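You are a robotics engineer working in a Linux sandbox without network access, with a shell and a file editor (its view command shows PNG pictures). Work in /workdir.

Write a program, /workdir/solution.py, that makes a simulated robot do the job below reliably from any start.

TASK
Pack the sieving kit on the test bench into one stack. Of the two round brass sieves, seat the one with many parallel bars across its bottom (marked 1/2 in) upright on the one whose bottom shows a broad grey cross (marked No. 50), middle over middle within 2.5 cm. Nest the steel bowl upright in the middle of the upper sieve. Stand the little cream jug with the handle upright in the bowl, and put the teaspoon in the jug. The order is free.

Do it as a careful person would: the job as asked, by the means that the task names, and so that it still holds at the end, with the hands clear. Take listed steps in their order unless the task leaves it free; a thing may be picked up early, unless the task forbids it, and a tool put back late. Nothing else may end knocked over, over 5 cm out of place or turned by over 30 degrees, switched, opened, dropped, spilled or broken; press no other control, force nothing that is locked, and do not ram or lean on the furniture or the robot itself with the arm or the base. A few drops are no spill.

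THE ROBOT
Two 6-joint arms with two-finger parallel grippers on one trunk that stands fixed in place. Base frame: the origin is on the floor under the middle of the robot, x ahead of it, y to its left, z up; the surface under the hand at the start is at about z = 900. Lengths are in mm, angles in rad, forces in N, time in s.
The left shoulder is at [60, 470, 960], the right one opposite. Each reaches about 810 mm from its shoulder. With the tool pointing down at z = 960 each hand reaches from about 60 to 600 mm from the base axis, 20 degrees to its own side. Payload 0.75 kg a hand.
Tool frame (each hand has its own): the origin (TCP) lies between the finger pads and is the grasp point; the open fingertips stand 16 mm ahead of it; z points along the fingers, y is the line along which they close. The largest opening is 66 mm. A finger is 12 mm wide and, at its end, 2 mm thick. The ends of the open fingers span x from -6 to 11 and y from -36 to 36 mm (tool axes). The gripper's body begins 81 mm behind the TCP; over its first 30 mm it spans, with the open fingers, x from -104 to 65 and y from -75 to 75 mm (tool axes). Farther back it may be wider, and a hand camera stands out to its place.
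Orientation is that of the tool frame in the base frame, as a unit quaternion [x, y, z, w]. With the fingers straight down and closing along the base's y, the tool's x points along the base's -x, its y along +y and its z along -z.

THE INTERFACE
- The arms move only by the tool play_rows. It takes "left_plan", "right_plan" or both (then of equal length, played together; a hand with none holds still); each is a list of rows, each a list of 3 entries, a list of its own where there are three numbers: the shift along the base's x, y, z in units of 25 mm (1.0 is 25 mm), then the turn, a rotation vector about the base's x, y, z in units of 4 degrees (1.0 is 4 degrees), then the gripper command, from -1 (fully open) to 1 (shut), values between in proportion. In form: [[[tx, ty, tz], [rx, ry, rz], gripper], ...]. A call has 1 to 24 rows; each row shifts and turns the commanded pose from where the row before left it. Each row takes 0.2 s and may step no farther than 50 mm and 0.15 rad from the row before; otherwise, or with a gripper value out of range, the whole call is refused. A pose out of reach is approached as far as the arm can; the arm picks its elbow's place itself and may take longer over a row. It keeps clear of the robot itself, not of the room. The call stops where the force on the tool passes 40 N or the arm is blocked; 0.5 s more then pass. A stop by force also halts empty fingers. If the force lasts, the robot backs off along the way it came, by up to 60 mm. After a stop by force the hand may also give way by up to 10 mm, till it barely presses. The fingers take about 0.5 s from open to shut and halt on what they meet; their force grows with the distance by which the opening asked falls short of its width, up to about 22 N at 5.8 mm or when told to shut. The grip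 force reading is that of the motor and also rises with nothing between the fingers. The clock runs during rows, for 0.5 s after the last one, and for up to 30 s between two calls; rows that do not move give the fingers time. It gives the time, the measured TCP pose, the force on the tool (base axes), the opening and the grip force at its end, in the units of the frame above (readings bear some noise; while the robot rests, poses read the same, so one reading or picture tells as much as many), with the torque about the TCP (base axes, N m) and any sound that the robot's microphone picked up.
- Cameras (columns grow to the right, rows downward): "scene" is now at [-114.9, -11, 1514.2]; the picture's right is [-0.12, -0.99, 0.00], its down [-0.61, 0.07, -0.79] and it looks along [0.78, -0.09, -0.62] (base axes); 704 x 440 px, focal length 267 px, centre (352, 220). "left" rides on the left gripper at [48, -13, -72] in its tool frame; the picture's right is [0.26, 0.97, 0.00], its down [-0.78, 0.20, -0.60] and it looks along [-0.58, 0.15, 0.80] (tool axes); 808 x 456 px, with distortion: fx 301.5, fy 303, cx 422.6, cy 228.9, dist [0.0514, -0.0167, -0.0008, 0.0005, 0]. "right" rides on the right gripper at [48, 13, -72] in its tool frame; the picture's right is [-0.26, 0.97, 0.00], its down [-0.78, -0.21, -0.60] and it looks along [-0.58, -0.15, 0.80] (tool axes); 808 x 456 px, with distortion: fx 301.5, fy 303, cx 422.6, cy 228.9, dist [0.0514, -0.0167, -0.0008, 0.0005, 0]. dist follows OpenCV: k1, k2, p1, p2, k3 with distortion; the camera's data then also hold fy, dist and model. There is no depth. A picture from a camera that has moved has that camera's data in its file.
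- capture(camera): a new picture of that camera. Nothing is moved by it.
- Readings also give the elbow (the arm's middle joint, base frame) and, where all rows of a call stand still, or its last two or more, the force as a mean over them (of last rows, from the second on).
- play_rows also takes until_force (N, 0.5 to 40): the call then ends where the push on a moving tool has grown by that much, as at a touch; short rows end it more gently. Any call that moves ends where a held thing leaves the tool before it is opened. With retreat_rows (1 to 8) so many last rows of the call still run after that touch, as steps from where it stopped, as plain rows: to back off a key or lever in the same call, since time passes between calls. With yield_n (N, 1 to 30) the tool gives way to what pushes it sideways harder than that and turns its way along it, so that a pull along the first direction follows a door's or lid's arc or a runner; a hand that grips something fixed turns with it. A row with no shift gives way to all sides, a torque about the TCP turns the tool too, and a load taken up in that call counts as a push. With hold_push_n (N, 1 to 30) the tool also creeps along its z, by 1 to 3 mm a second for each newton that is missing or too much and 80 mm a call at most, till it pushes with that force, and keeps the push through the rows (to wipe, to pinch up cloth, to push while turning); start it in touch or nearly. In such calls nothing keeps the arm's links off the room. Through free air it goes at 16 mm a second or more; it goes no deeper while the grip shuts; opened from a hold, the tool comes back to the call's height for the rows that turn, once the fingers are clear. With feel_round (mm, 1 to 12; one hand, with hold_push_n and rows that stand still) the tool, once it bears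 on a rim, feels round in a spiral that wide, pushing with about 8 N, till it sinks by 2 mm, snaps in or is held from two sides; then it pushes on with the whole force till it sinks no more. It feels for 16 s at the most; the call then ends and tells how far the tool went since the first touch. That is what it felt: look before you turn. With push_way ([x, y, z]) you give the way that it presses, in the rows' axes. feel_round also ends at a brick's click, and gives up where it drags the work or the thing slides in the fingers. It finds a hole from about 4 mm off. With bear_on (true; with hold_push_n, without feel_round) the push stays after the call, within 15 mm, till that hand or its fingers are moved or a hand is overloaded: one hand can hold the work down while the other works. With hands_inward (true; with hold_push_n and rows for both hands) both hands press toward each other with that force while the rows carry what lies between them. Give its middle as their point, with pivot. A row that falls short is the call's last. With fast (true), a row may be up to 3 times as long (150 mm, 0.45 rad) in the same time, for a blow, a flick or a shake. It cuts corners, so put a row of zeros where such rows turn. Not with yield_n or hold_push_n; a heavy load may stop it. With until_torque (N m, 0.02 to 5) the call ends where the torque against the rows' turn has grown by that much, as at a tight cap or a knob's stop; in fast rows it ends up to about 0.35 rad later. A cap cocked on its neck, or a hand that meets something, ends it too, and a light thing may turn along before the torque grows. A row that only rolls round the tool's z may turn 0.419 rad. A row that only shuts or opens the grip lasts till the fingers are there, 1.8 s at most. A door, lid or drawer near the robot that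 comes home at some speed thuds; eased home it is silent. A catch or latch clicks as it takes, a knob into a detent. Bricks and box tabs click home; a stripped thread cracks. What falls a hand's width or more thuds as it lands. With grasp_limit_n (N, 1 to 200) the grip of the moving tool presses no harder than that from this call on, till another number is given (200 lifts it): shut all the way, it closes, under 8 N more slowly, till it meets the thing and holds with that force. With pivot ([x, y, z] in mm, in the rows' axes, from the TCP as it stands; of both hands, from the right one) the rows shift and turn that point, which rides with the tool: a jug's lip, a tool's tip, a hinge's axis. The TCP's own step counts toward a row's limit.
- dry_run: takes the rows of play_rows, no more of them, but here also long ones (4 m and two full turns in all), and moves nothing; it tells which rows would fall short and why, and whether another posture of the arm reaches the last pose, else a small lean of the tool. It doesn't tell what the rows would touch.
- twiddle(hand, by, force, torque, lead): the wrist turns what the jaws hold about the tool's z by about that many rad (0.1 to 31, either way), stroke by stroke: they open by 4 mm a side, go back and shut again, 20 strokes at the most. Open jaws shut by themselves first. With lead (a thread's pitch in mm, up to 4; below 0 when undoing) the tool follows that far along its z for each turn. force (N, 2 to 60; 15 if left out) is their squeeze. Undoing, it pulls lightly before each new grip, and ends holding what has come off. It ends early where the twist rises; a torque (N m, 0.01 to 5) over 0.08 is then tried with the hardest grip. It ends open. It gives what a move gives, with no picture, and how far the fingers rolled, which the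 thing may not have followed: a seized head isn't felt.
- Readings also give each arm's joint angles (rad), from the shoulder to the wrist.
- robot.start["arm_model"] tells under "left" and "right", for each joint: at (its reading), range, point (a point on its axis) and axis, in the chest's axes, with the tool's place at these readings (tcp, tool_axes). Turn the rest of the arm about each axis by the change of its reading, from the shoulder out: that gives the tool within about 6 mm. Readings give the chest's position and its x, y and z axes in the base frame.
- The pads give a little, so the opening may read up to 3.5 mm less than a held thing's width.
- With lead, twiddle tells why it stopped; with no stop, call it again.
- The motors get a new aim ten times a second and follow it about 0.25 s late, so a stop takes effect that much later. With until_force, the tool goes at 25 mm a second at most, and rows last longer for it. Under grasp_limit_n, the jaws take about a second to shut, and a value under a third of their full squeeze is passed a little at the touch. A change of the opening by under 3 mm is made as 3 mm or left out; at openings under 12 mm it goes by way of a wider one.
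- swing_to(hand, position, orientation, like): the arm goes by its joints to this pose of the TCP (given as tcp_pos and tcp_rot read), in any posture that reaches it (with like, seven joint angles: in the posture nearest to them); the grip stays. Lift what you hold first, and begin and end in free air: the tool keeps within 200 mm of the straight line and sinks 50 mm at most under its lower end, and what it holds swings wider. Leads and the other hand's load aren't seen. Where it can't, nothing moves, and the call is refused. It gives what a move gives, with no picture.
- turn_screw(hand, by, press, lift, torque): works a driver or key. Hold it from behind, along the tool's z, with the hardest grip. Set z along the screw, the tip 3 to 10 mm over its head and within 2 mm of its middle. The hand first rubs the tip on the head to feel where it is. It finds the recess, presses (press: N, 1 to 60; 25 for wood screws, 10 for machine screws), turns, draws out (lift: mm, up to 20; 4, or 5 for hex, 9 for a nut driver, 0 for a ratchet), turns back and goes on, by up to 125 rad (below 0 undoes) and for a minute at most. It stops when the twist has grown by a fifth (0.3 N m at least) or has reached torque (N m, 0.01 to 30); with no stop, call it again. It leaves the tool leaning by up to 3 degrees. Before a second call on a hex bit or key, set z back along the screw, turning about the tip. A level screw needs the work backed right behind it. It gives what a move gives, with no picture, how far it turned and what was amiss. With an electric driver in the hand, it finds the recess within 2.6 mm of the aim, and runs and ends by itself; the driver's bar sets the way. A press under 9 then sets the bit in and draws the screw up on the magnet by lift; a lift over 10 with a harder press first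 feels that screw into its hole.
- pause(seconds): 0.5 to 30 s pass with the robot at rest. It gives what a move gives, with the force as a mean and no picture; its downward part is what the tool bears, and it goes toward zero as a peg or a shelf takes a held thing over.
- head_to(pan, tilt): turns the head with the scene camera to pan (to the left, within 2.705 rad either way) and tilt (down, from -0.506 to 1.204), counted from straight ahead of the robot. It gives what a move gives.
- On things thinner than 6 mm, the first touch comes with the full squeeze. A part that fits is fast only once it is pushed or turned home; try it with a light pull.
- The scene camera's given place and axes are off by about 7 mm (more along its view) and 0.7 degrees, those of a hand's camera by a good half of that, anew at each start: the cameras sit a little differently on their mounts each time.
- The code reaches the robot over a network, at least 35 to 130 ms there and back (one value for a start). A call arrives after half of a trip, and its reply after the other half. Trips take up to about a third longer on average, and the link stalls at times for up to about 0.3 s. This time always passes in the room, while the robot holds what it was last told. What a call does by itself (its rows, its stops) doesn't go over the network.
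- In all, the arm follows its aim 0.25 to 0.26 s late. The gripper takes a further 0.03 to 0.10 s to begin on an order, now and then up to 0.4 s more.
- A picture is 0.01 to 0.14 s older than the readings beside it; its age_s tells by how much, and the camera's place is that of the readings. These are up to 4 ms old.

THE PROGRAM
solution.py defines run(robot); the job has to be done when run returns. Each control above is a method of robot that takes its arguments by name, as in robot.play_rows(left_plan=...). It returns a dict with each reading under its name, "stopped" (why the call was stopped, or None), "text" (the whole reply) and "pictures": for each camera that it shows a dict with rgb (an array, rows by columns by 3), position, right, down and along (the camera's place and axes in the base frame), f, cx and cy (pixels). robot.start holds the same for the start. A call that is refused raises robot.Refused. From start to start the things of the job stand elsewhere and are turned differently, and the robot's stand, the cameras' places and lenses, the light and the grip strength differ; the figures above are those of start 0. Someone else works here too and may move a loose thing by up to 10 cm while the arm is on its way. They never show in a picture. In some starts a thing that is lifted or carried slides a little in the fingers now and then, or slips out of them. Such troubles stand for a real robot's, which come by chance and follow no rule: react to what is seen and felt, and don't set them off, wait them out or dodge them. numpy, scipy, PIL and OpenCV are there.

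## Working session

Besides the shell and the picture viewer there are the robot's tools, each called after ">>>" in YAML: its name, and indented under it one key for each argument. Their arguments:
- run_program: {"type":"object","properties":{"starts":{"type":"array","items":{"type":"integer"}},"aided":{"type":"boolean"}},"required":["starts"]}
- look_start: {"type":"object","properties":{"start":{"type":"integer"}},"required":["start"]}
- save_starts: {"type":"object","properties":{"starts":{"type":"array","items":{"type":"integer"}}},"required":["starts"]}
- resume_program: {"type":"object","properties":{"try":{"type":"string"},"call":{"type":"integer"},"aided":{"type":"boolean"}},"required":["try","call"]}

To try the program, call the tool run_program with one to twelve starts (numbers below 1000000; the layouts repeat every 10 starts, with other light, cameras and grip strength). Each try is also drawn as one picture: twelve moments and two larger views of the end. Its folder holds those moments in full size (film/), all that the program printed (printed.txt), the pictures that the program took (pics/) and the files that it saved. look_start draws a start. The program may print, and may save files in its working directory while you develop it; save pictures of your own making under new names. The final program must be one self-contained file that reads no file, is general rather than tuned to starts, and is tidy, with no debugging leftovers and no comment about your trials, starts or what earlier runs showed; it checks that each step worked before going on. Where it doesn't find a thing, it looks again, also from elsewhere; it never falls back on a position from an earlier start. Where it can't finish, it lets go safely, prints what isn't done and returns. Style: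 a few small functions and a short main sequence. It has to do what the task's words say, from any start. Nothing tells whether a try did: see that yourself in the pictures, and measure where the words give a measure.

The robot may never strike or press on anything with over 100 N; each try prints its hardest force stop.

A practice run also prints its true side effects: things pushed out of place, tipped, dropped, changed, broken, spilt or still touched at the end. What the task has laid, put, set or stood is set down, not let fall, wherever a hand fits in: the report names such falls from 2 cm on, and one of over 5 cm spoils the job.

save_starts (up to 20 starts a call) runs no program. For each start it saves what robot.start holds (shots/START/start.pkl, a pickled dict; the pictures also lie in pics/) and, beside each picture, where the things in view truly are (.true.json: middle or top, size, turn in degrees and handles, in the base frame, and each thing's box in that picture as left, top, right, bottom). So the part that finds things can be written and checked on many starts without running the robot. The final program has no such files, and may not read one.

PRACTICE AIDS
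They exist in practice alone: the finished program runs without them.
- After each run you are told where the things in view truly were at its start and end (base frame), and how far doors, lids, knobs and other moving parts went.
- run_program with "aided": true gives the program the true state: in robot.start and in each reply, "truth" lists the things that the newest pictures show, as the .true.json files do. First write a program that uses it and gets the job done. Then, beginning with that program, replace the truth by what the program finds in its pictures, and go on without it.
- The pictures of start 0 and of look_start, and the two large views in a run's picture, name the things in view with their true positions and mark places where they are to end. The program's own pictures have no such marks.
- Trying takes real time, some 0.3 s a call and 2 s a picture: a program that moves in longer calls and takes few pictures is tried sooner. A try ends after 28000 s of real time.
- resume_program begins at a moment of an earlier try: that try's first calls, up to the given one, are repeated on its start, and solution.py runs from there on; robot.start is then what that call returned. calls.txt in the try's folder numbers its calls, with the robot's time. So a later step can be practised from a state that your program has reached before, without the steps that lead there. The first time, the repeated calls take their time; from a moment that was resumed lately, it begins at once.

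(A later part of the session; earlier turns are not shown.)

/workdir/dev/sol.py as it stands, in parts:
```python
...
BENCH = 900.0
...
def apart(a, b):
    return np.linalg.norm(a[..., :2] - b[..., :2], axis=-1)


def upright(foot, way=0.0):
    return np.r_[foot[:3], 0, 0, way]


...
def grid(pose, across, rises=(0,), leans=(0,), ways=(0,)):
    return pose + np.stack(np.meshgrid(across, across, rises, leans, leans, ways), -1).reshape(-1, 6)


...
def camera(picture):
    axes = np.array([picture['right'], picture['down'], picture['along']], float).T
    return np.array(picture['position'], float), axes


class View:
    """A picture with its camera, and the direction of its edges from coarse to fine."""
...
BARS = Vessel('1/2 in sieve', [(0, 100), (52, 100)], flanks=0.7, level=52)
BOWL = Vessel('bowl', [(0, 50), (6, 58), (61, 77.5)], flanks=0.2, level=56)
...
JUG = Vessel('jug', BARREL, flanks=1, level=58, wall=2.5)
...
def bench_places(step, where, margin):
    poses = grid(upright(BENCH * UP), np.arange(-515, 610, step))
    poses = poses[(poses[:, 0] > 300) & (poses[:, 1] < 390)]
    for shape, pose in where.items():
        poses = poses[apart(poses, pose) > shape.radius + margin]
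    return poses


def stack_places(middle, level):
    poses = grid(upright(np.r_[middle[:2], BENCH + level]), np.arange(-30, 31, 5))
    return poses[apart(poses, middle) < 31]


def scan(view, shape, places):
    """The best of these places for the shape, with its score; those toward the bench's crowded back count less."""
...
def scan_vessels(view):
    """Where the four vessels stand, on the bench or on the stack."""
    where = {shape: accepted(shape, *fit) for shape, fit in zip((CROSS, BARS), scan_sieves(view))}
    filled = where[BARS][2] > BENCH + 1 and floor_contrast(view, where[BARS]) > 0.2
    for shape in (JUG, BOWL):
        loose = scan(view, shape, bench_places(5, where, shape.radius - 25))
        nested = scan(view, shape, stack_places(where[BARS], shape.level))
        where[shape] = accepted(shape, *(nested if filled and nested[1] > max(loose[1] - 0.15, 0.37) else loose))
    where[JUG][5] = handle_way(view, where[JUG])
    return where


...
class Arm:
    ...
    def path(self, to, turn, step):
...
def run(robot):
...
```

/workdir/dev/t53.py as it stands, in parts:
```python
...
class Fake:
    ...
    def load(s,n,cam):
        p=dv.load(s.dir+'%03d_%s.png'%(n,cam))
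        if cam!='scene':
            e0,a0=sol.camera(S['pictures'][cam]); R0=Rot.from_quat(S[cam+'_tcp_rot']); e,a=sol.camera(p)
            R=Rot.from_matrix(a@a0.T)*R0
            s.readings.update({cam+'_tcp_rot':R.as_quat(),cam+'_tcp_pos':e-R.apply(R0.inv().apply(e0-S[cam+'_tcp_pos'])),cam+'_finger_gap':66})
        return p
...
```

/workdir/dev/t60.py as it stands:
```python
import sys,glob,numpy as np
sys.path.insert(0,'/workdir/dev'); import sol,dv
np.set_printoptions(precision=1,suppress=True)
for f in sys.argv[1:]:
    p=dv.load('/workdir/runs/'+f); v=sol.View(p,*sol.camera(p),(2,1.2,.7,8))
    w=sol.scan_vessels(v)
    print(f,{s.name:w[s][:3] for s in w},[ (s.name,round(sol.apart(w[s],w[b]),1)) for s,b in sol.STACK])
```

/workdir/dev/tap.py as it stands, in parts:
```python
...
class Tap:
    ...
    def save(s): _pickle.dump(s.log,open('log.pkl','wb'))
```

View /tmp/a.png

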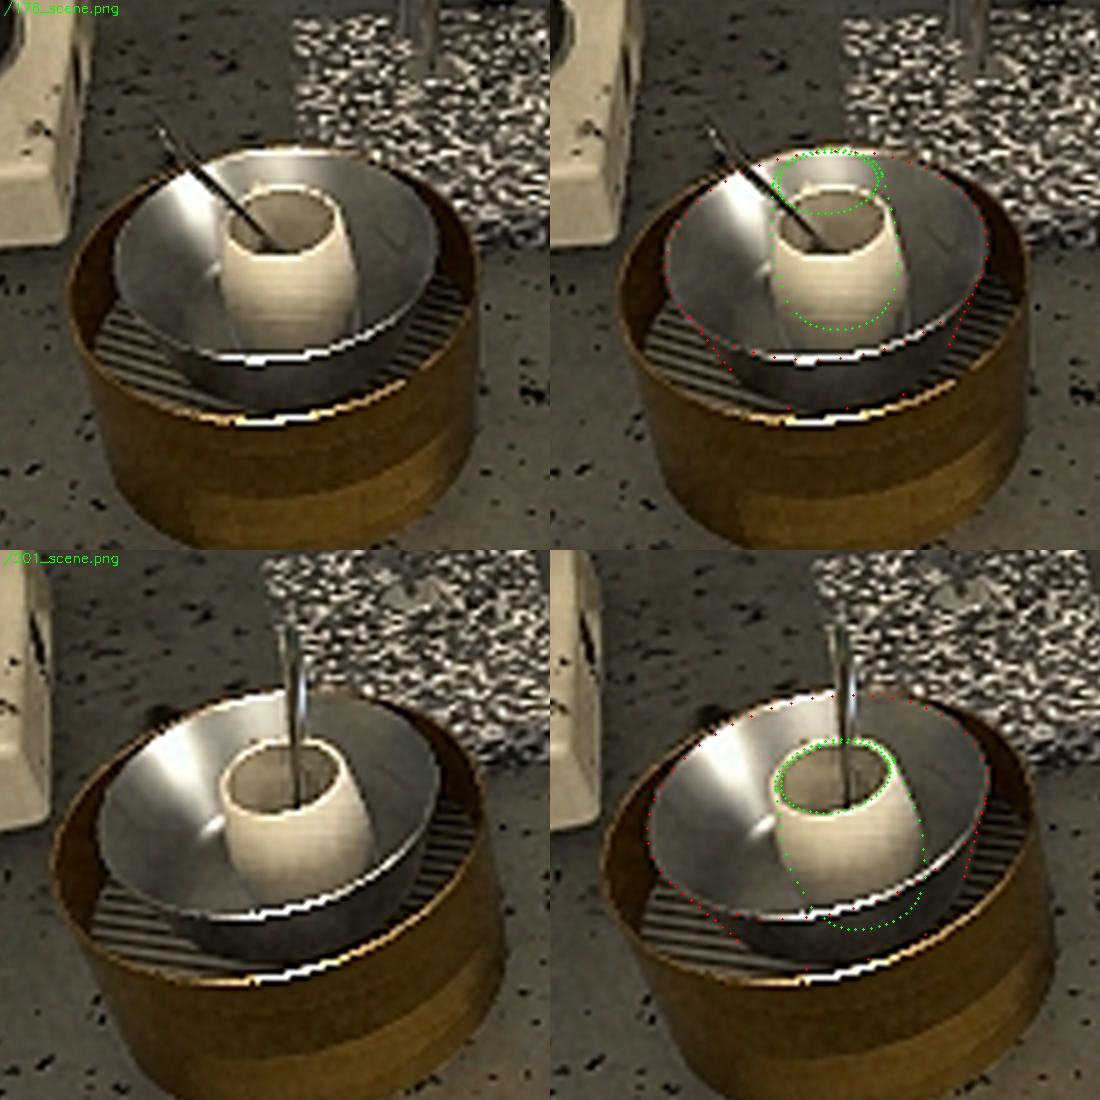

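View /tmp/m.png

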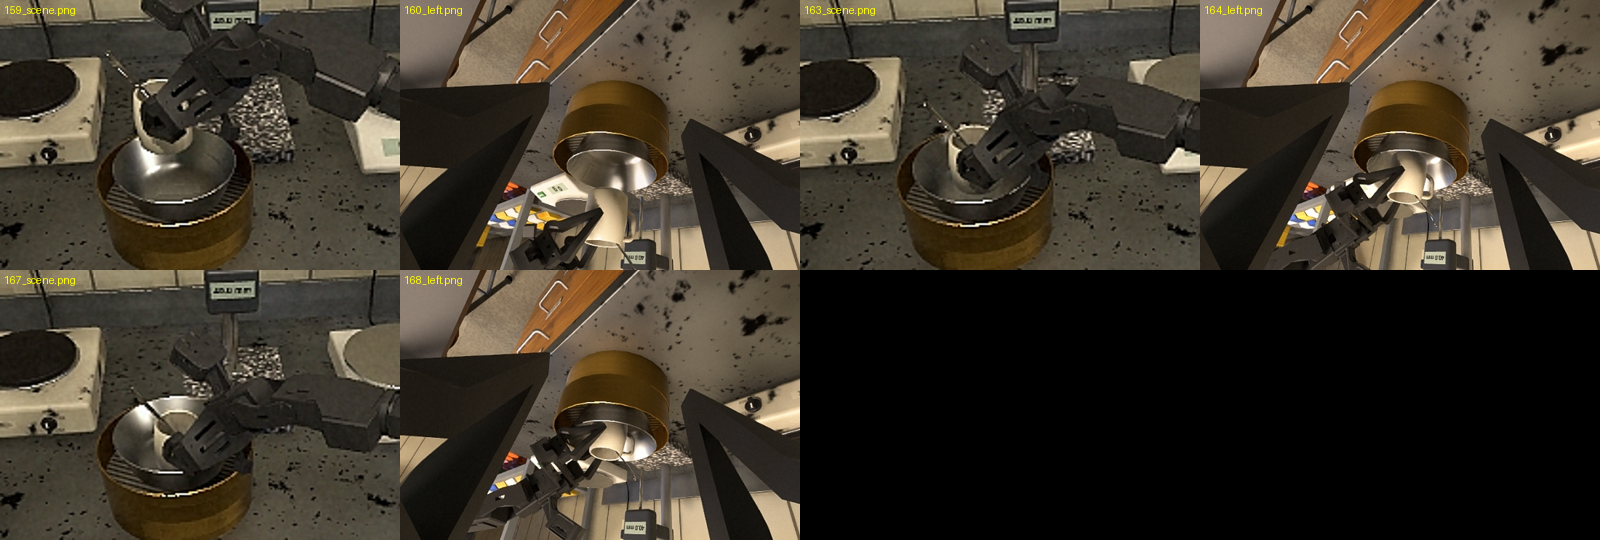

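```bash
cd /workdir/dev; cat > surveys.py <<'E'
import glob,os
def surveys(run):
    calls=[l.split()[-1] for l in open(run+'/calls.txt') if l.strip() and l.split()[0].isdigit()]
    caps=[i for i,c in enumerate(calls) if c=='capture']
    fs=sorted(f for f in glob.glob(run+'/pics/*.png') if not os.path.basename(f).startswith('000'))
    if len(fs)<len(caps): caps=caps[len(caps)-len(fs):]
    else: fs=fs[len(fs)-len(caps):]
    return [f for i,f in zip(caps,fs) if calls[i-1]=='head_to' and f.endswith('scene.png')]
if __name__=='__main__':
    n=0
    for r in sorted(glob.glob('/workdir/runs/*')):
        try: s=surveys(r)
        except Exception as e: print(r,e); continue
        n+=len(s); print(os.path.basename(r),len(s),end='; ')
    print(n)
E
python3 surveys.py; head -5 ../runs/068_start220/calls.txt; df -h /workdir | tail -1
```

```text
/workdir/runs/002_start4 [Errno 2] No such file or directory: '/workdir/runs/002_start4/calls.txt'
003_start2 0; 004_start2 0; 005_start0 0; 005_start5 0; 005_start7 0; 006_start5 0; 007_start5 0; 009_start0 0; 010_start0 1; 011_start0 1; 012_start0 2; 013_start0 1; 014_start0 1; 015_start0 4; 016_start0 16; 016_start1 6; 016_start3 5; 017_start2 6; /workdir/runs/017_start4 [Errno 2] No such file or directory: '/workdir/runs/017_start4/calls.txt'
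/workdir/runs/017_start5 [Errno 2] No such file or directory: '/workdir/runs/017_start5/calls.txt'
/workdir/runs/017_start6 [Errno 2] No such file or directory: '/workdir/runs/017_start6/calls.txt'
017_start7 15; 017_start8 12; 017_start9 5; 018_start4 10; 018_start5 5; 018_start6 6; 018_start7 7; 018_start8 5; 019_start100 2; 019_start103 2; 019_start104 2; 019_start110 2; 019_start113 2; 019_start114 2; 019_start120 2; 019_start123 2; 020_start40 5; 020_start41 5; 020_start42 20; 020_start43 5; 020_start7 5; 021_start42 0; 022_start42 21; 023_start44 20; 023_start45 5; 023_start46 5; 023_start47 6; 023_start48 14; 024_start44 7; 024_start48 6; 025_start50 5; 025_start51 5; 025_start52 5; 025_start53 5; 025_start54 5; 025_start58 14; 026_start58 21; 027_start58 3; 028_start42 3; 029_start55 5; 029_start57 6; 029_start58 5; 029_start59 5; 029_start60 5; 029_start62 5; 030_start200 5; 030_start201 20; 030_start202 20; 030_start203 5; 030_start204 7; 030_start205 6; 031_start202 3; 032_start201 3; 033_start202 4; 034_start201 4; 035_start202 0; 036_start202 0; 037_start202 0; 038_start202 0; 039_start202 0; 040_start202 0; 041_start202 0; 042_start202 0; 043_start202 0; 044_start202 0; 045_start202 0; 046_start202 3; 047_start201 3; 048_start202 0; 049_start202 1; 050_start202 5; 051_start202 11; 052_start202 21; 053_start202 21; 054_start202 7; 055_start202 15; 056_start202 14; 057_start202 10; 058_start202 7; 059_start201 5; 060_start206 6; 060_start207 5; 060_start208 5; 060_start209 7; 060_start211 5; 060_start212 5; 061_start208 2; 062_start208 3; 063_start210 5; 063_start213 7; 063_start214 7; 063_start216 5; 063_start218 5; 063_start219 5; 064_start214 2; 064_start218 2; 065_start204 2; 065_start212 2; 065_start214 2; 066_start214 0; 067_start204 2; 067_start214 2;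 067_start218 2; 068_start220 6; 068_start221 6; 068_start222 6; 068_start223 5; 068_start224 6; 068_start225 5; 667
1 1.2 s play_rows
2 3.1 s play_rows
3 4.2 s head_to
4 4.3 s capture
5 9.3 s play_rows
/dev/vda        252G  6.8G   75G   9% /
```

```bash
cd /workdir/dev; cat > t62.py <<'E'
"""all surveys: keep where, to pick those with the jug or bowl on the stack"""
import sys,glob,os,numpy as np,pickle
sys.path.insert(0,'/workdir/dev'); import sol,dv,surveys
from multiprocessing import Pool
def f(fn):
    import cv2; cv2.setNumThreads(1)
    p=dv.load(fn); v=sol.View(p,*sol.camera(p),(2,1.2,.7,8))
    try: w=sol.scan_vessels(v)
    except sol.Setback as e: return fn,None
    return fn,{s.name:w[s] for s in w}
if __name__=='__main__':
    fs=[]
    for r in sorted(glob.glob('/workdir/runs/*')):
        if int(os.path.basename(r)[:3])<15 or not os.path.exists(r+'/calls.txt'): continue
        s=surveys.surveys(r)
        fs+= s[3:] if len(s)<9 else s[3:6]+s[-2:]
    print(len(fs))
    with Pool(2) as P: out=P.map(f,fs)
    pickle.dump(out,open('/tmp/surv.pkl','wb'))
E
time OMP_NUM_THREADS=1 timeout 560 python3 t62.py
```

```text
229
real	1m20.870s
user	2m33.540s
sys	0m5.196s
```

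```bash
cd /workdir/dev; cat > t63.py <<'E'
import sys,pickle,numpy as np
sys.path.insert(0,'/workdir/dev'); import sol,dv
np.set_printoptions(precision=1,suppress=True,linewidth=200)
out=pickle.load(open('/tmp/surv.pkl','rb'))
for fn,w in out:
    if w is None or w['jug'][2]<901: continue
    p=dv.load(fn); v=sol.View(p,*sol.camera(p),(2,1.2,.7,8))
    a=sol.scan(v,sol.JUG,sol.stack_places(w['1/2 in sieve'],58))
    pl=sol.stack_places(w['bowl'],58); pl=pl[sol.apart(pl,w['bowl'])<16]
    b=sol.scan(v,sol.JUG,pl)
    print(fn[14:-10].replace('/pics',''),'sieves %.0f bowl %.0f z%.0f'%(sol.apart(w['1/2 in sieve'],w['No. 50 sieve']),sol.apart(w['bowl'],w['1/2 in sieve']),w['bowl'][2]),'jug',(a[0]-w['bowl'])[:2],'%.2f'%a[1],(b[0]-w['bowl'])[:2],'%.2f'%b[1])
E
python3 t63.py
```

```text
016_start1/193 sieves 3 bowl 2 z956 jug [-13.  11.] 0.54 [-13.  11.] 0.54
016_start3/186 sieves 7 bowl 11 z956 jug [5. 3.] 0.62 [5. 3.] 0.62
017_start2/191 sieves 2 bowl 2 z956 jug [ 4. -5.] 0.55 [ 4. -5.] 0.55
017_start8/311 sieves 17 bowl 8 z956 jug [-4.  0.] 0.59 [-4.  0.] 0.59
017_start9/196 sieves 4 bowl 3 z956 jug [-3. -4.] 0.56 [-3. -4.] 0.56
018_start4/299 sieves 27 bowl 18 z956 jug [-2. -1.] 0.49 [-2. -1.] 0.49
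018_start4/335 sieves 8 bowl 12 z956 jug [-2. -6.] 0.45 [-2. -6.] 0.45
018_start5/172 sieves 7 bowl 5 z956 jug [-6. -2.] 0.55 [-6. -2.] 0.55
018_start6/186 sieves 1 bowl 1 z956 jug [ 0. -1.] 0.64 [ 0. -1.] 0.64
018_start7/288 sieves 7 bowl 4 z956 jug [-8.  0.] 0.55 [-8.  0.] 0.55
018_start8/177 sieves 4 bowl 1 z956 jug [-5.  4.] 0.64 [-5.  4.] 0.64
020_start40/194 sieves 4 bowl 4 z956 jug [-2.  1.] 0.59 [-2.  1.] 0.59
020_start41/176 sieves 2 bowl 2 z956 jug [-1.  0.] 0.61 [-1.  0.] 0.61
020_start43/180 sieves 4 bowl 1 z956 jug [-3. -3.] 0.68 [-3. -3.] 0.68
020_start7/177 sieves 6 bowl 4 z956 jug [-7. -1.] 0.55 [-7. -1.] 0.55
023_start45/176 sieves 4 bowl 1 z956 jug [1. 2.] 0.60 [1. 2.] 0.60
023_start46/176 sieves 2 bowl 6 z956 jug [-1. -1.] 0.60 [-1. -1.] 0.60
023_start47/175 sieves 5 bowl 4 z956 jug [33.  1.] 0.55 [ 2. -1.] 0.52
023_start47/210 sieves 3 bowl 4 z956 jug [4. 7.] 0.59 [4. 7.] 0.59
023_start48/337 sieves 9 bowl 1 z956 jug [ 0. -4.] 0.61 [ 0. -4.] 0.61
023_start48/358 sieves 7 bowl 1 z956 jug [ 0. -3.] 0.66 [ 0. -3.] 0.66
024_start44/221 sieves 3 bowl 4 z956 jug [-3.  1.] 0.57 [-4.  1.] 0.56
024_start48/199 sieves 10 bowl 2 z956 jug [ 1. -5.] 0.54 [ 1. -5.] 0.54
025_start50/178 sieves 3 bowl 4 z956 jug [ 1. -4.] 0.57 [ 1. -4.] 0.57
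025_start51/177 sieves 2 bowl 1 z956 jug [2. 1.] 0.58 [2. 1.] 0.58
025_start52/178 sieves 1 bowl 7 z956 jug [ 1. -7.] 0.54 [ 1. -7.] 0.54
025_start53/177 sieves 4 bowl 2 z956 jug [ 1. -2.] 0.64 [ 1. -2.] 0.64
025_start54/173 sieves 3 bowl 4 z956 jug [-7.  0.] 0.55 [-8.  0.] 0.55
025_start58/302 sieves 13 bowl 4 z956 jug [7. 7.] 0.63 [7. 7.] 0.63
029_start55/174 sieves 6 bowl 1 z956 jug [-3.  2.] 0.62 [-3.  2.] 0.62
029_start57/198 sieves 2 bowl 4 z956 jug [0. 3.] 0.59 [0. 3.] 0.59
029_start58/178 sieves 9 bowl 4 z956 jug [0. 1.] 0.67 [0. 1.] 0.67
029_start59/183 sieves 1 bowl 6 z956 jug [2. 2.] 0.60 [2. 2.] 0.60
029_start60/176 sieves 4 bowl 7 z956 jug [ 4. -4.] 0.61 [ 4. -4.] 0.61
029_start62/182 sieves 8 bowl 2 z956 jug [-1. -3.] 0.60 [-1. -3.] 0.60
030_start200/194 sieves 8 bowl 6 z956 jug [0. 1.] 0.61 [0. 1.] 0.61
030_start203/178 sieves 14 bowl 1 z956 jug [-1. -1.] 0.62 [-1. -1.] 0.62
030_start204/218 sieves 7 bowl 4 z956 jug [2. 3.] 0.56 [2. 3.] 0.56
030_start205/201 sieves 8 bowl 1 z956 jug [-3.  5.] 0.62 [-3.  5.] 0.62
033_start202/193 sieves 8 bowl 6 z956 jug [-2. -1.] 0.54 [-2. -1.] 0.54
034_start201/247 sieves 5 bowl 3 z956 jug [-1.  1.] 0.62 [-1.  1.] 0.62
051_start202/340 sieves 12 bowl 1 z956 jug [ 0. -6.] 0.52 [ 0. -6.] 0.52
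054_start202/267 sieves 8 bowl 5 z956 jug [ 2. -6.] 0.64 [ 2. -6.] 0.64
055_start202/243 sieves 7 bowl 5 z956 jug [4. 5.] 0.69 [4. 5.] 0.69
055_start202/368 sieves 8 bowl 5 z956 jug [5. 4.] 0.64 [5. 4.] 0.64
055_start202/389 sieves 9 bowl 5 z956 jug [4. 5.] 0.68 [4. 5.] 0.68
056_start202/223 sieves 9 bowl 5 z956 jug [ 2. -2.] 0.58 [ 2. -2.] 0.58
056_start202/242 sieves 5 bowl 5 z956 jug [ 3. -2.] 0.64 [ 3. -2.] 0.64
056_start202/325 sieves 6 bowl 5 z956 jug [ 2. -2.] 0.53 [ 2. -2.] 0.53
056_start202/331 sieves 7 bowl 5 z956 jug [ 2. -2.] 0.59 [ 2. -2.] 0.59
057_start202/340 sieves 19 bowl 14 z956 jug [ 1. -5.] 0.61 [ 1. -5.] 0.61
058_start202/264 sieves 8 bowl 4 z956 jug [ 2. -5.] 0.61 [ 2. -5.] 0.61
059_start201/278 sieves 5 bowl 2 z956 jug [-1.  0.] 0.63 [-1.  0.] 0.63
060_start206/203 sieves 6 bowl 2 z956 jug [2. 2.] 0.63 [2. 2.] 0.63
060_start207/179 sieves 2 bowl 3 z956 jug [-2.  2.] 0.54 [-2.  2.] 0.54
060_start208/220 sieves 14 bowl 5 z956 jug [-1.  1.] 0.67 [-2.  1.] 0.67
060_start209/236 sieves 5 bowl 6 z956 jug [ 5. -3.] 0.62 [ 5. -3.] 0.62
060_start211/181 sieves 4 bowl 4 z956 jug [0. 0.] 0.65 [0. 0.] 0.65
060_start212/184 sieves 10 bowl 4 z956 jug [ 1. -4.] 0.55 [ 1. -4.] 0.55
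063_start210/178 sieves 4 bowl 7 z956 jug [-1. -4.] 0.65 [-1. -4.] 0.65
063_start213/237 sieves 12 bowl 3 z956 jug [-1.  0.] 0.63 [-1.  0.] 0.63
063_start214/245 sieves 3 bowl 1 z956 jug [-7.  5.] 0.62 [-7.  5.] 0.62
063_start216/179 sieves 4 bowl 6 z956 jug [-1. -1.] 0.67 [-1. -1.] 0.67
063_start218/188 sieves 7 bowl 4 z956 jug [-3.  2.] 0.70 [-3.  2.] 0.70
063_start219/173 sieves 1 bowl 1 z956 jug [1. 0.] 0.60 [1. 0.] 0.60
068_start220/176 sieves 1 bowl 4 z956 jug [31. -2.] 0.50 [-4. -4.] 0.45
068_start220/201 sieves 1 bowl 3 z956 jug [ -6. -10.] 0.48 [ -6. -10.] 0.48
068_start221/201 sieves 1 bowl 7 z956 jug [-1.  0.] 0.63 [-1.  0.] 0.63
068_start222/204 sieves 7 bowl 5 z956 jug [ 1. -2.] 0.58 [ 1. -2.] 0.58
068_start223/183 sieves 5 bowl 4 z956 jug [2. 0.] 0.61 [2. 0.] 0.61
068_start224/214 sieves 1 bowl 2 z956 jug [-1. -1.] 0.56 [-3. -1.] 0.58
068_start225/176 sieves 4 bowl 7 z956 jug [0. 2.] 0.61 [0. 2.] 0.61
```

```bash
cd /workdir; for s in 221 222 224; do cat runs/068_start$s/printed.txt; ls runs/068_start$s/pics | grep png | sed 's/.png//; s/_scene/s/; s/_left/l/; s/_right/r/' | tr '\n' ' '; echo; done; cd dev; python3 -c "
import surveys
for s in (221,222,224): print([f[-13:] for f in surveys.surveys('/workdir/runs/068_start%d'%s)])"
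```

```text
Looking again: the fingers missed the bowl
000l 000r 000s 004s 007s 008l 010s 011l 014s 015r 020r 025r 040s 041l 044s 045l 051s 052l 059s 060l 064s 066s 067r 070s 071l 073l 085s 086r 089s 090r 094s 095r 103s 105s 106l 109s 110r 112r 127s 129s 130l 133s 134r 136r 149s 150l 153s 154l 157s 158l 166s 168s 169l 172s 173r 175r 185s 186l 189s 190l 193s 194l 201s 
Looking again: the fingers missed the bowl
000l 000r 000s 004s 006s 007l 009s 010l 013s 014r 018r 022r 037s 038l 041s 042l 049s 050l 058s 059l 063s 065s 066r 070s 071l 073l 085s 086r 089s 090r 094s 095r 105s 107s 108l 111s 112r 114r 130s 132s 133l 136s 137r 139r 152s 153l 156s 157l 160s 161l 169s 171s 172l 175s 176r 178r 188s 189l 192s 193l 196s 197l 204s 
Looking again: the fingers missed the teaspoon
000l 000r 000s 004s 006s 007l 009s 010l 013s 014r 017r 021r 039s 041s 042l 044s 045l 048s 049r 050r 053r 060r 078s 079l 081s 082l 090s 091l 098s 099l 102s 104s 105r 108s 109l 111l 123s 124r 127s 128r 131s 132r 141s 143s 144l 147s 148r 151r 162s 163l 166s 167l 170s 171l 179s 181s 182l 185s 186r 188r 198s 199l 202s 203l 206s 207l 214s 
['004_scene.png', '064_scene.png', '103_scene.png', '127_scene.png', '166_scene.png', '201_scene.png']
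['004_scene.png', '063_scene.png', '105_scene.png', '130_scene.png', '169_scene.png', '204_scene.png']
['004_scene.png', '039_scene.png', '102_scene.png', '141_scene.png', '179_scene.png', '214_scene.png']
```

```bash
cd /workdir; cat > /tmp/m2.py <<'E'
import sys
from PIL import Image, ImageDraw
fs=sys.argv[2:]; C=int(sys.argv[1]); W,H=400,270
im=Image.new('RGB',(C*W,H*((len(fs)+C-1)//C)))
for k,f in enumerate(fs):
    t=Image.open('/workdir/runs/'+f.replace('/','/pics/')+'.png')
    t=t.crop((260,90,500,250)) if 'scene' in f else t.crop((130,0,680,370))
    t=t.resize((W,H),Image.BICUBIC); ImageDraw.Draw(t).text((4,4),f,fill='yellow'); im.paste(t,((k%C)*W,(k//C)*H))
im.save('/tmp/m.png')
E
a=068_start221; b=068_start222; python3 /tmp/m2.py 4 $a/103_scene $a/110_right $a/112_right $a/127_scene $a/133_scene $a/134_right $a/136_right $a/149_scene $b/105_scene $b/112_right $b/114_right $b/130_scene $b/136_scene $b/137_right $b/139_right $b/152_scene; sed -n 88,118p runs/$a/calls.txt | tr '\n' ';'; echo;  sed -n 90,122p runs/$b/calls.txt | tr '\n' ';'
```

```text
88 121.3 s play_rows;89 122.3 s head_to;90 122.4 s capture;91 126.0 s play_rows;92 126.0 s capture;93 126.5 s capture;94 130.3 s play_rows;95 131.2 s play_rows;96 131.2 s capture;97 131.8 s capture;98 133.9 s play_rows;99 134.0 s capture;100 135.9 s play_rows;101 136.9 s play_rows;102 137.8 s play_rows;103 138.8 s play_rows;104 140.3 s play_rows;105 143.1 s play_rows;106 144.4 s play_rows;107 145.6 s play_rows;108 146.9 s play_rows;109 147.8 s play_rows;110 151.2 s play_rows;111 152.4 s head_to;112 152.4 s capture;113 156.0 s play_rows;114 156.0 s capture;115 156.5 s capture;116 160.2 s play_rows;117 161.1 s play_rows;118 161.2 s capture;
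90 127.7 s head_to;91 127.8 s capture;92 131.4 s play_rows;93 131.5 s capture;94 132.0 s capture;95 135.4 s play_rows;96 136.3 s play_rows;97 136.4 s capture;98 136.9 s capture;99 138.8 s play_rows;100 138.9 s capture;101 140.8 s play_rows;102 141.8 s play_rows;103 143.0 s play_rows;104 144.0 s play_rows;105 144.9 s play_rows;106 146.5 s play_rows;107 149.3 s play_rows;108 150.7 s play_rows;109 151.9 s play_rows;110 153.2 s play_rows;111 154.2 s play_rows;112 157.3 s play_rows;113 158.5 s head_to;114 158.6 s capture;115 162.1 s play_rows;116 162.2 s capture;117 162.7 s capture;118 165.8 s play_rows;119 166.7 s play_rows;120 166.8 s capture;121 167.3 s capture;122 169.1 s play_rows;
```

View /tmp/m.png

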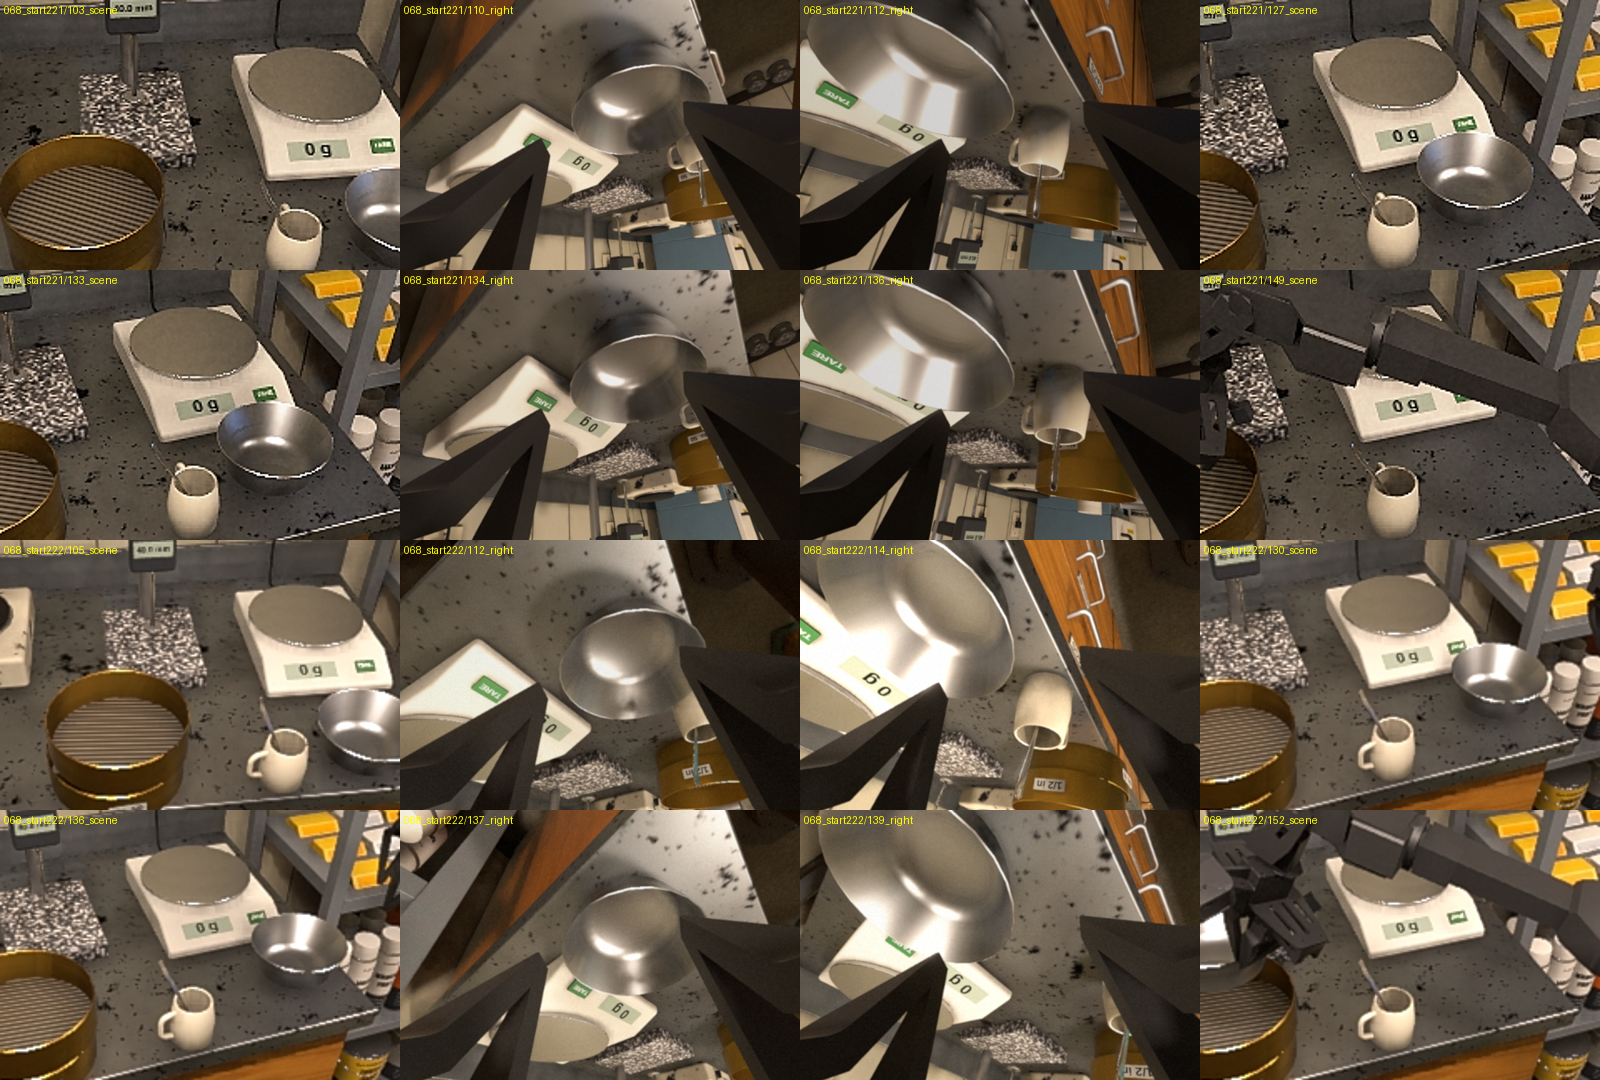

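```bash
cd /workdir/dev; python3 t60.py 068_start221/pics/{103,127}_scene.png 068_start222/pics/{105,130}_scene.png 068_start223/pics/004_scene.png 068_start220/pics/{004,064,103,140}_scene.png | sed 's/np.float64//g; s/array//g' | cut -c1-190; python3 - <<'E'
import sys; sys.path.insert(0,'/workdir/dev')
import surveys,subprocess
fs=[f[14:] for f in surveys.surveys('/workdir/runs/068_start223')]
print(subprocess.run(['python3','t60.py']+fs,capture_output=True,text=True).stdout.replace('np.float64','').replace('array',''))
E
```

```text
068_start221/pics/103_scene.png {'No. 50 sieve': ([427.,  25., 900.]), '1/2 in sieve': ([424.,  25., 952.]), 'jug': ([ 365., -232.,  900.]), 'bowl': ([ 393., -382.,  900.])} [('1/2 in sieve'
068_start221/pics/127_scene.png {'No. 50 sieve': ([427.,  26., 900.]), '1/2 in sieve': ([425.,  26., 952.]), 'jug': ([ 365., -230.,  900.]), 'bowl': ([ 424., -367.,  900.])} [('1/2 in sieve'
068_start222/pics/105_scene.png {'No. 50 sieve': ([452., -10., 900.]), '1/2 in sieve': ([451., -14., 952.]), 'jug': ([ 404., -247.,  900.]), 'bowl': ([ 444., -386.,  900.])} [('1/2 in sieve'
068_start222/pics/130_scene.png {'No. 50 sieve': ([453., -11., 900.]), '1/2 in sieve': ([450., -15., 952.]), 'jug': ([ 405., -248.,  900.]), 'bowl': ([ 494., -467.,  900.])} [('1/2 in sieve'
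068_start223/pics/005_scene.png {'No. 50 sieve': ([413.,  23., 900.]), '1/2 in sieve': ([466., 262., 900.]), 'jug': ([ 412., -209.,  900.]), 'bowl': ([ 459., -310.,  900.])} [('1/2 in sieve', (244.8)), ('bowl', (572.0)), ('jug', (111.4))]
068_start223/pics/067_scene.png {'No. 50 sieve': ([472.,   9., 900.]), '1/2 in sieve': ([466., 262., 900.]), 'jug': ([ 412., -210.,  900.]), 'bowl': ([ 459., -310.,  900.])} [('1/2 in sieve', (253.1)), ('bowl', (572.0)), ('jug', (110.5))]
068_start223/pics/109_scene.png {'No. 50 sieve': ([476.,   8., 900.]), '1/2 in sieve': ([472.,   8., 952.]), 'jug': ([ 412., -210.,  900.]), 'bowl': ([ 459., -310.,  900.])} [('1/2 in sieve', (4.0)), ('bowl', (318.3)), ('jug', (110.5))]
068_start223/pics/147_scene.png {'No. 50 sieve': ([471.,   8., 900.]), '1/2 in sieve': ([468.,   7., 952.]), 'jug': ([ 412., -210.,  900.]), 'bowl': ([470.,   4., 956.])} [('1/2 in sieve', (3.2)), ('bowl', (3.6)), ('jug', (221.7))]
068_start223/pics/183_scene.png {'No. 50 sieve': ([471.,   8., 900.]), '1/2 in sieve': ([466.,   7., 952.]), 'jug': ([472.,   5., 958.]), 'bowl': ([470.,   5., 956.])} [('1/2 in sieve', (5.1)), ('bowl', (4.5)), ('jug', (2.0))]
Traceback (most recent call last):
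  File "/workdir/dev/t60.py", line 5, in <module>
    p=dv.load('/workdir/runs/'+f); v=sol.View(p,*sol.camera(p),(2,1.2,.7,8))
  File "/workdir/dev/dv.py", line 4, in load
    pic=json.load(open(png[:-4]+'.json')); pic['rgb']=cv2.imread(png)[...,::-1].copy(); return pic
                  ~~~~^^^^^^^^^^^^^^^^^^
FileNotFoundError: [Errno 2] No such file or directory: '/workdir/runs/068_start223/pics/004_scene.json'
```

```bash
cd /workdir/dev; python3 - <<'E'
s=open('sol.py').read()
old='''def stack_places(middle, level):
    poses = grid(upright(np.r_[middle[:2], BENCH + level]), np.arange(-30, 31, 5))
    return poses[apart(poses, middle) < 31]
'''
new='''def stack_places(middle, level, play=30):
    poses = grid(upright(np.r_[middle[:2], BENCH + level]), np.arange(-play, play + 1, 5))
    return poses[apart(poses, middle) < play + 1]
'''
assert old in s; s=s.replace(old,new)
old='''    for shape in (JUG, BOWL):
        loose = scan(view, shape, bench_places(5, where, shape.radius - 25))
        nested = scan(view, shape, stack_places(where[BARS], shape.level))
'''
new='''    bowl = scan(view, BOWL, stack_places(where[BARS], BOWL.level))
    jug = scan(view, JUG, stack_places(bowl[0], JUG.level, play=15))  # the bowl's floor leaves it little room
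    for shape, nested in ((JUG, jug), (BOWL, bowl)):
        loose = scan(view, shape, bench_places(5, where, shape.radius - 25))
'''
assert old in s; s=s.replace(old,new)
open('sol.py','w').write(s)
E
cp /tmp/surv.pkl /tmp/surv_old.pkl; time OMP_NUM_THREADS=1 timeout 560 python3 t62.py; python3 - <<'E'
import pickle,numpy as np
np.set_printoptions(precision=0,suppress=True)
a=pickle.load(open('/tmp/surv_old.pkl','rb')); b=pickle.load(open('/tmp/surv.pkl','rb'))
for (f,x),(g,y) in zip(a,b):
    if (x is None)!=(y is None): print(f,x,y); continue
    if x is None: continue
    for k in x:
        if np.linalg.norm(x[k][:3]-y[k][:3])>3: print(f[14:],k,x[k][:3],y[k][:3],'bowl',y['bowl'][:3])
E
```

```text
229
023_start47/pics/175_scene.png jug [521.  38. 958.] [490.  36. 958.] bowl [488.  37. 956.]
068_start220/pics/176_scene.png jug [490.  29. 958.] [455.  27. 958.] bowl [459.  31. 956.]
real	1m25.854s
user	2m42.116s
sys	0m6.164s
```

```bash
cd /workdir; cp dev/sol.py dev/sol_v11.py; cp dev/sol.py solution.py; awk 'length>120' solution.py; python3 -c "import ast;ast.parse(open('solution.py').read())"
```

```text
(no output)
```

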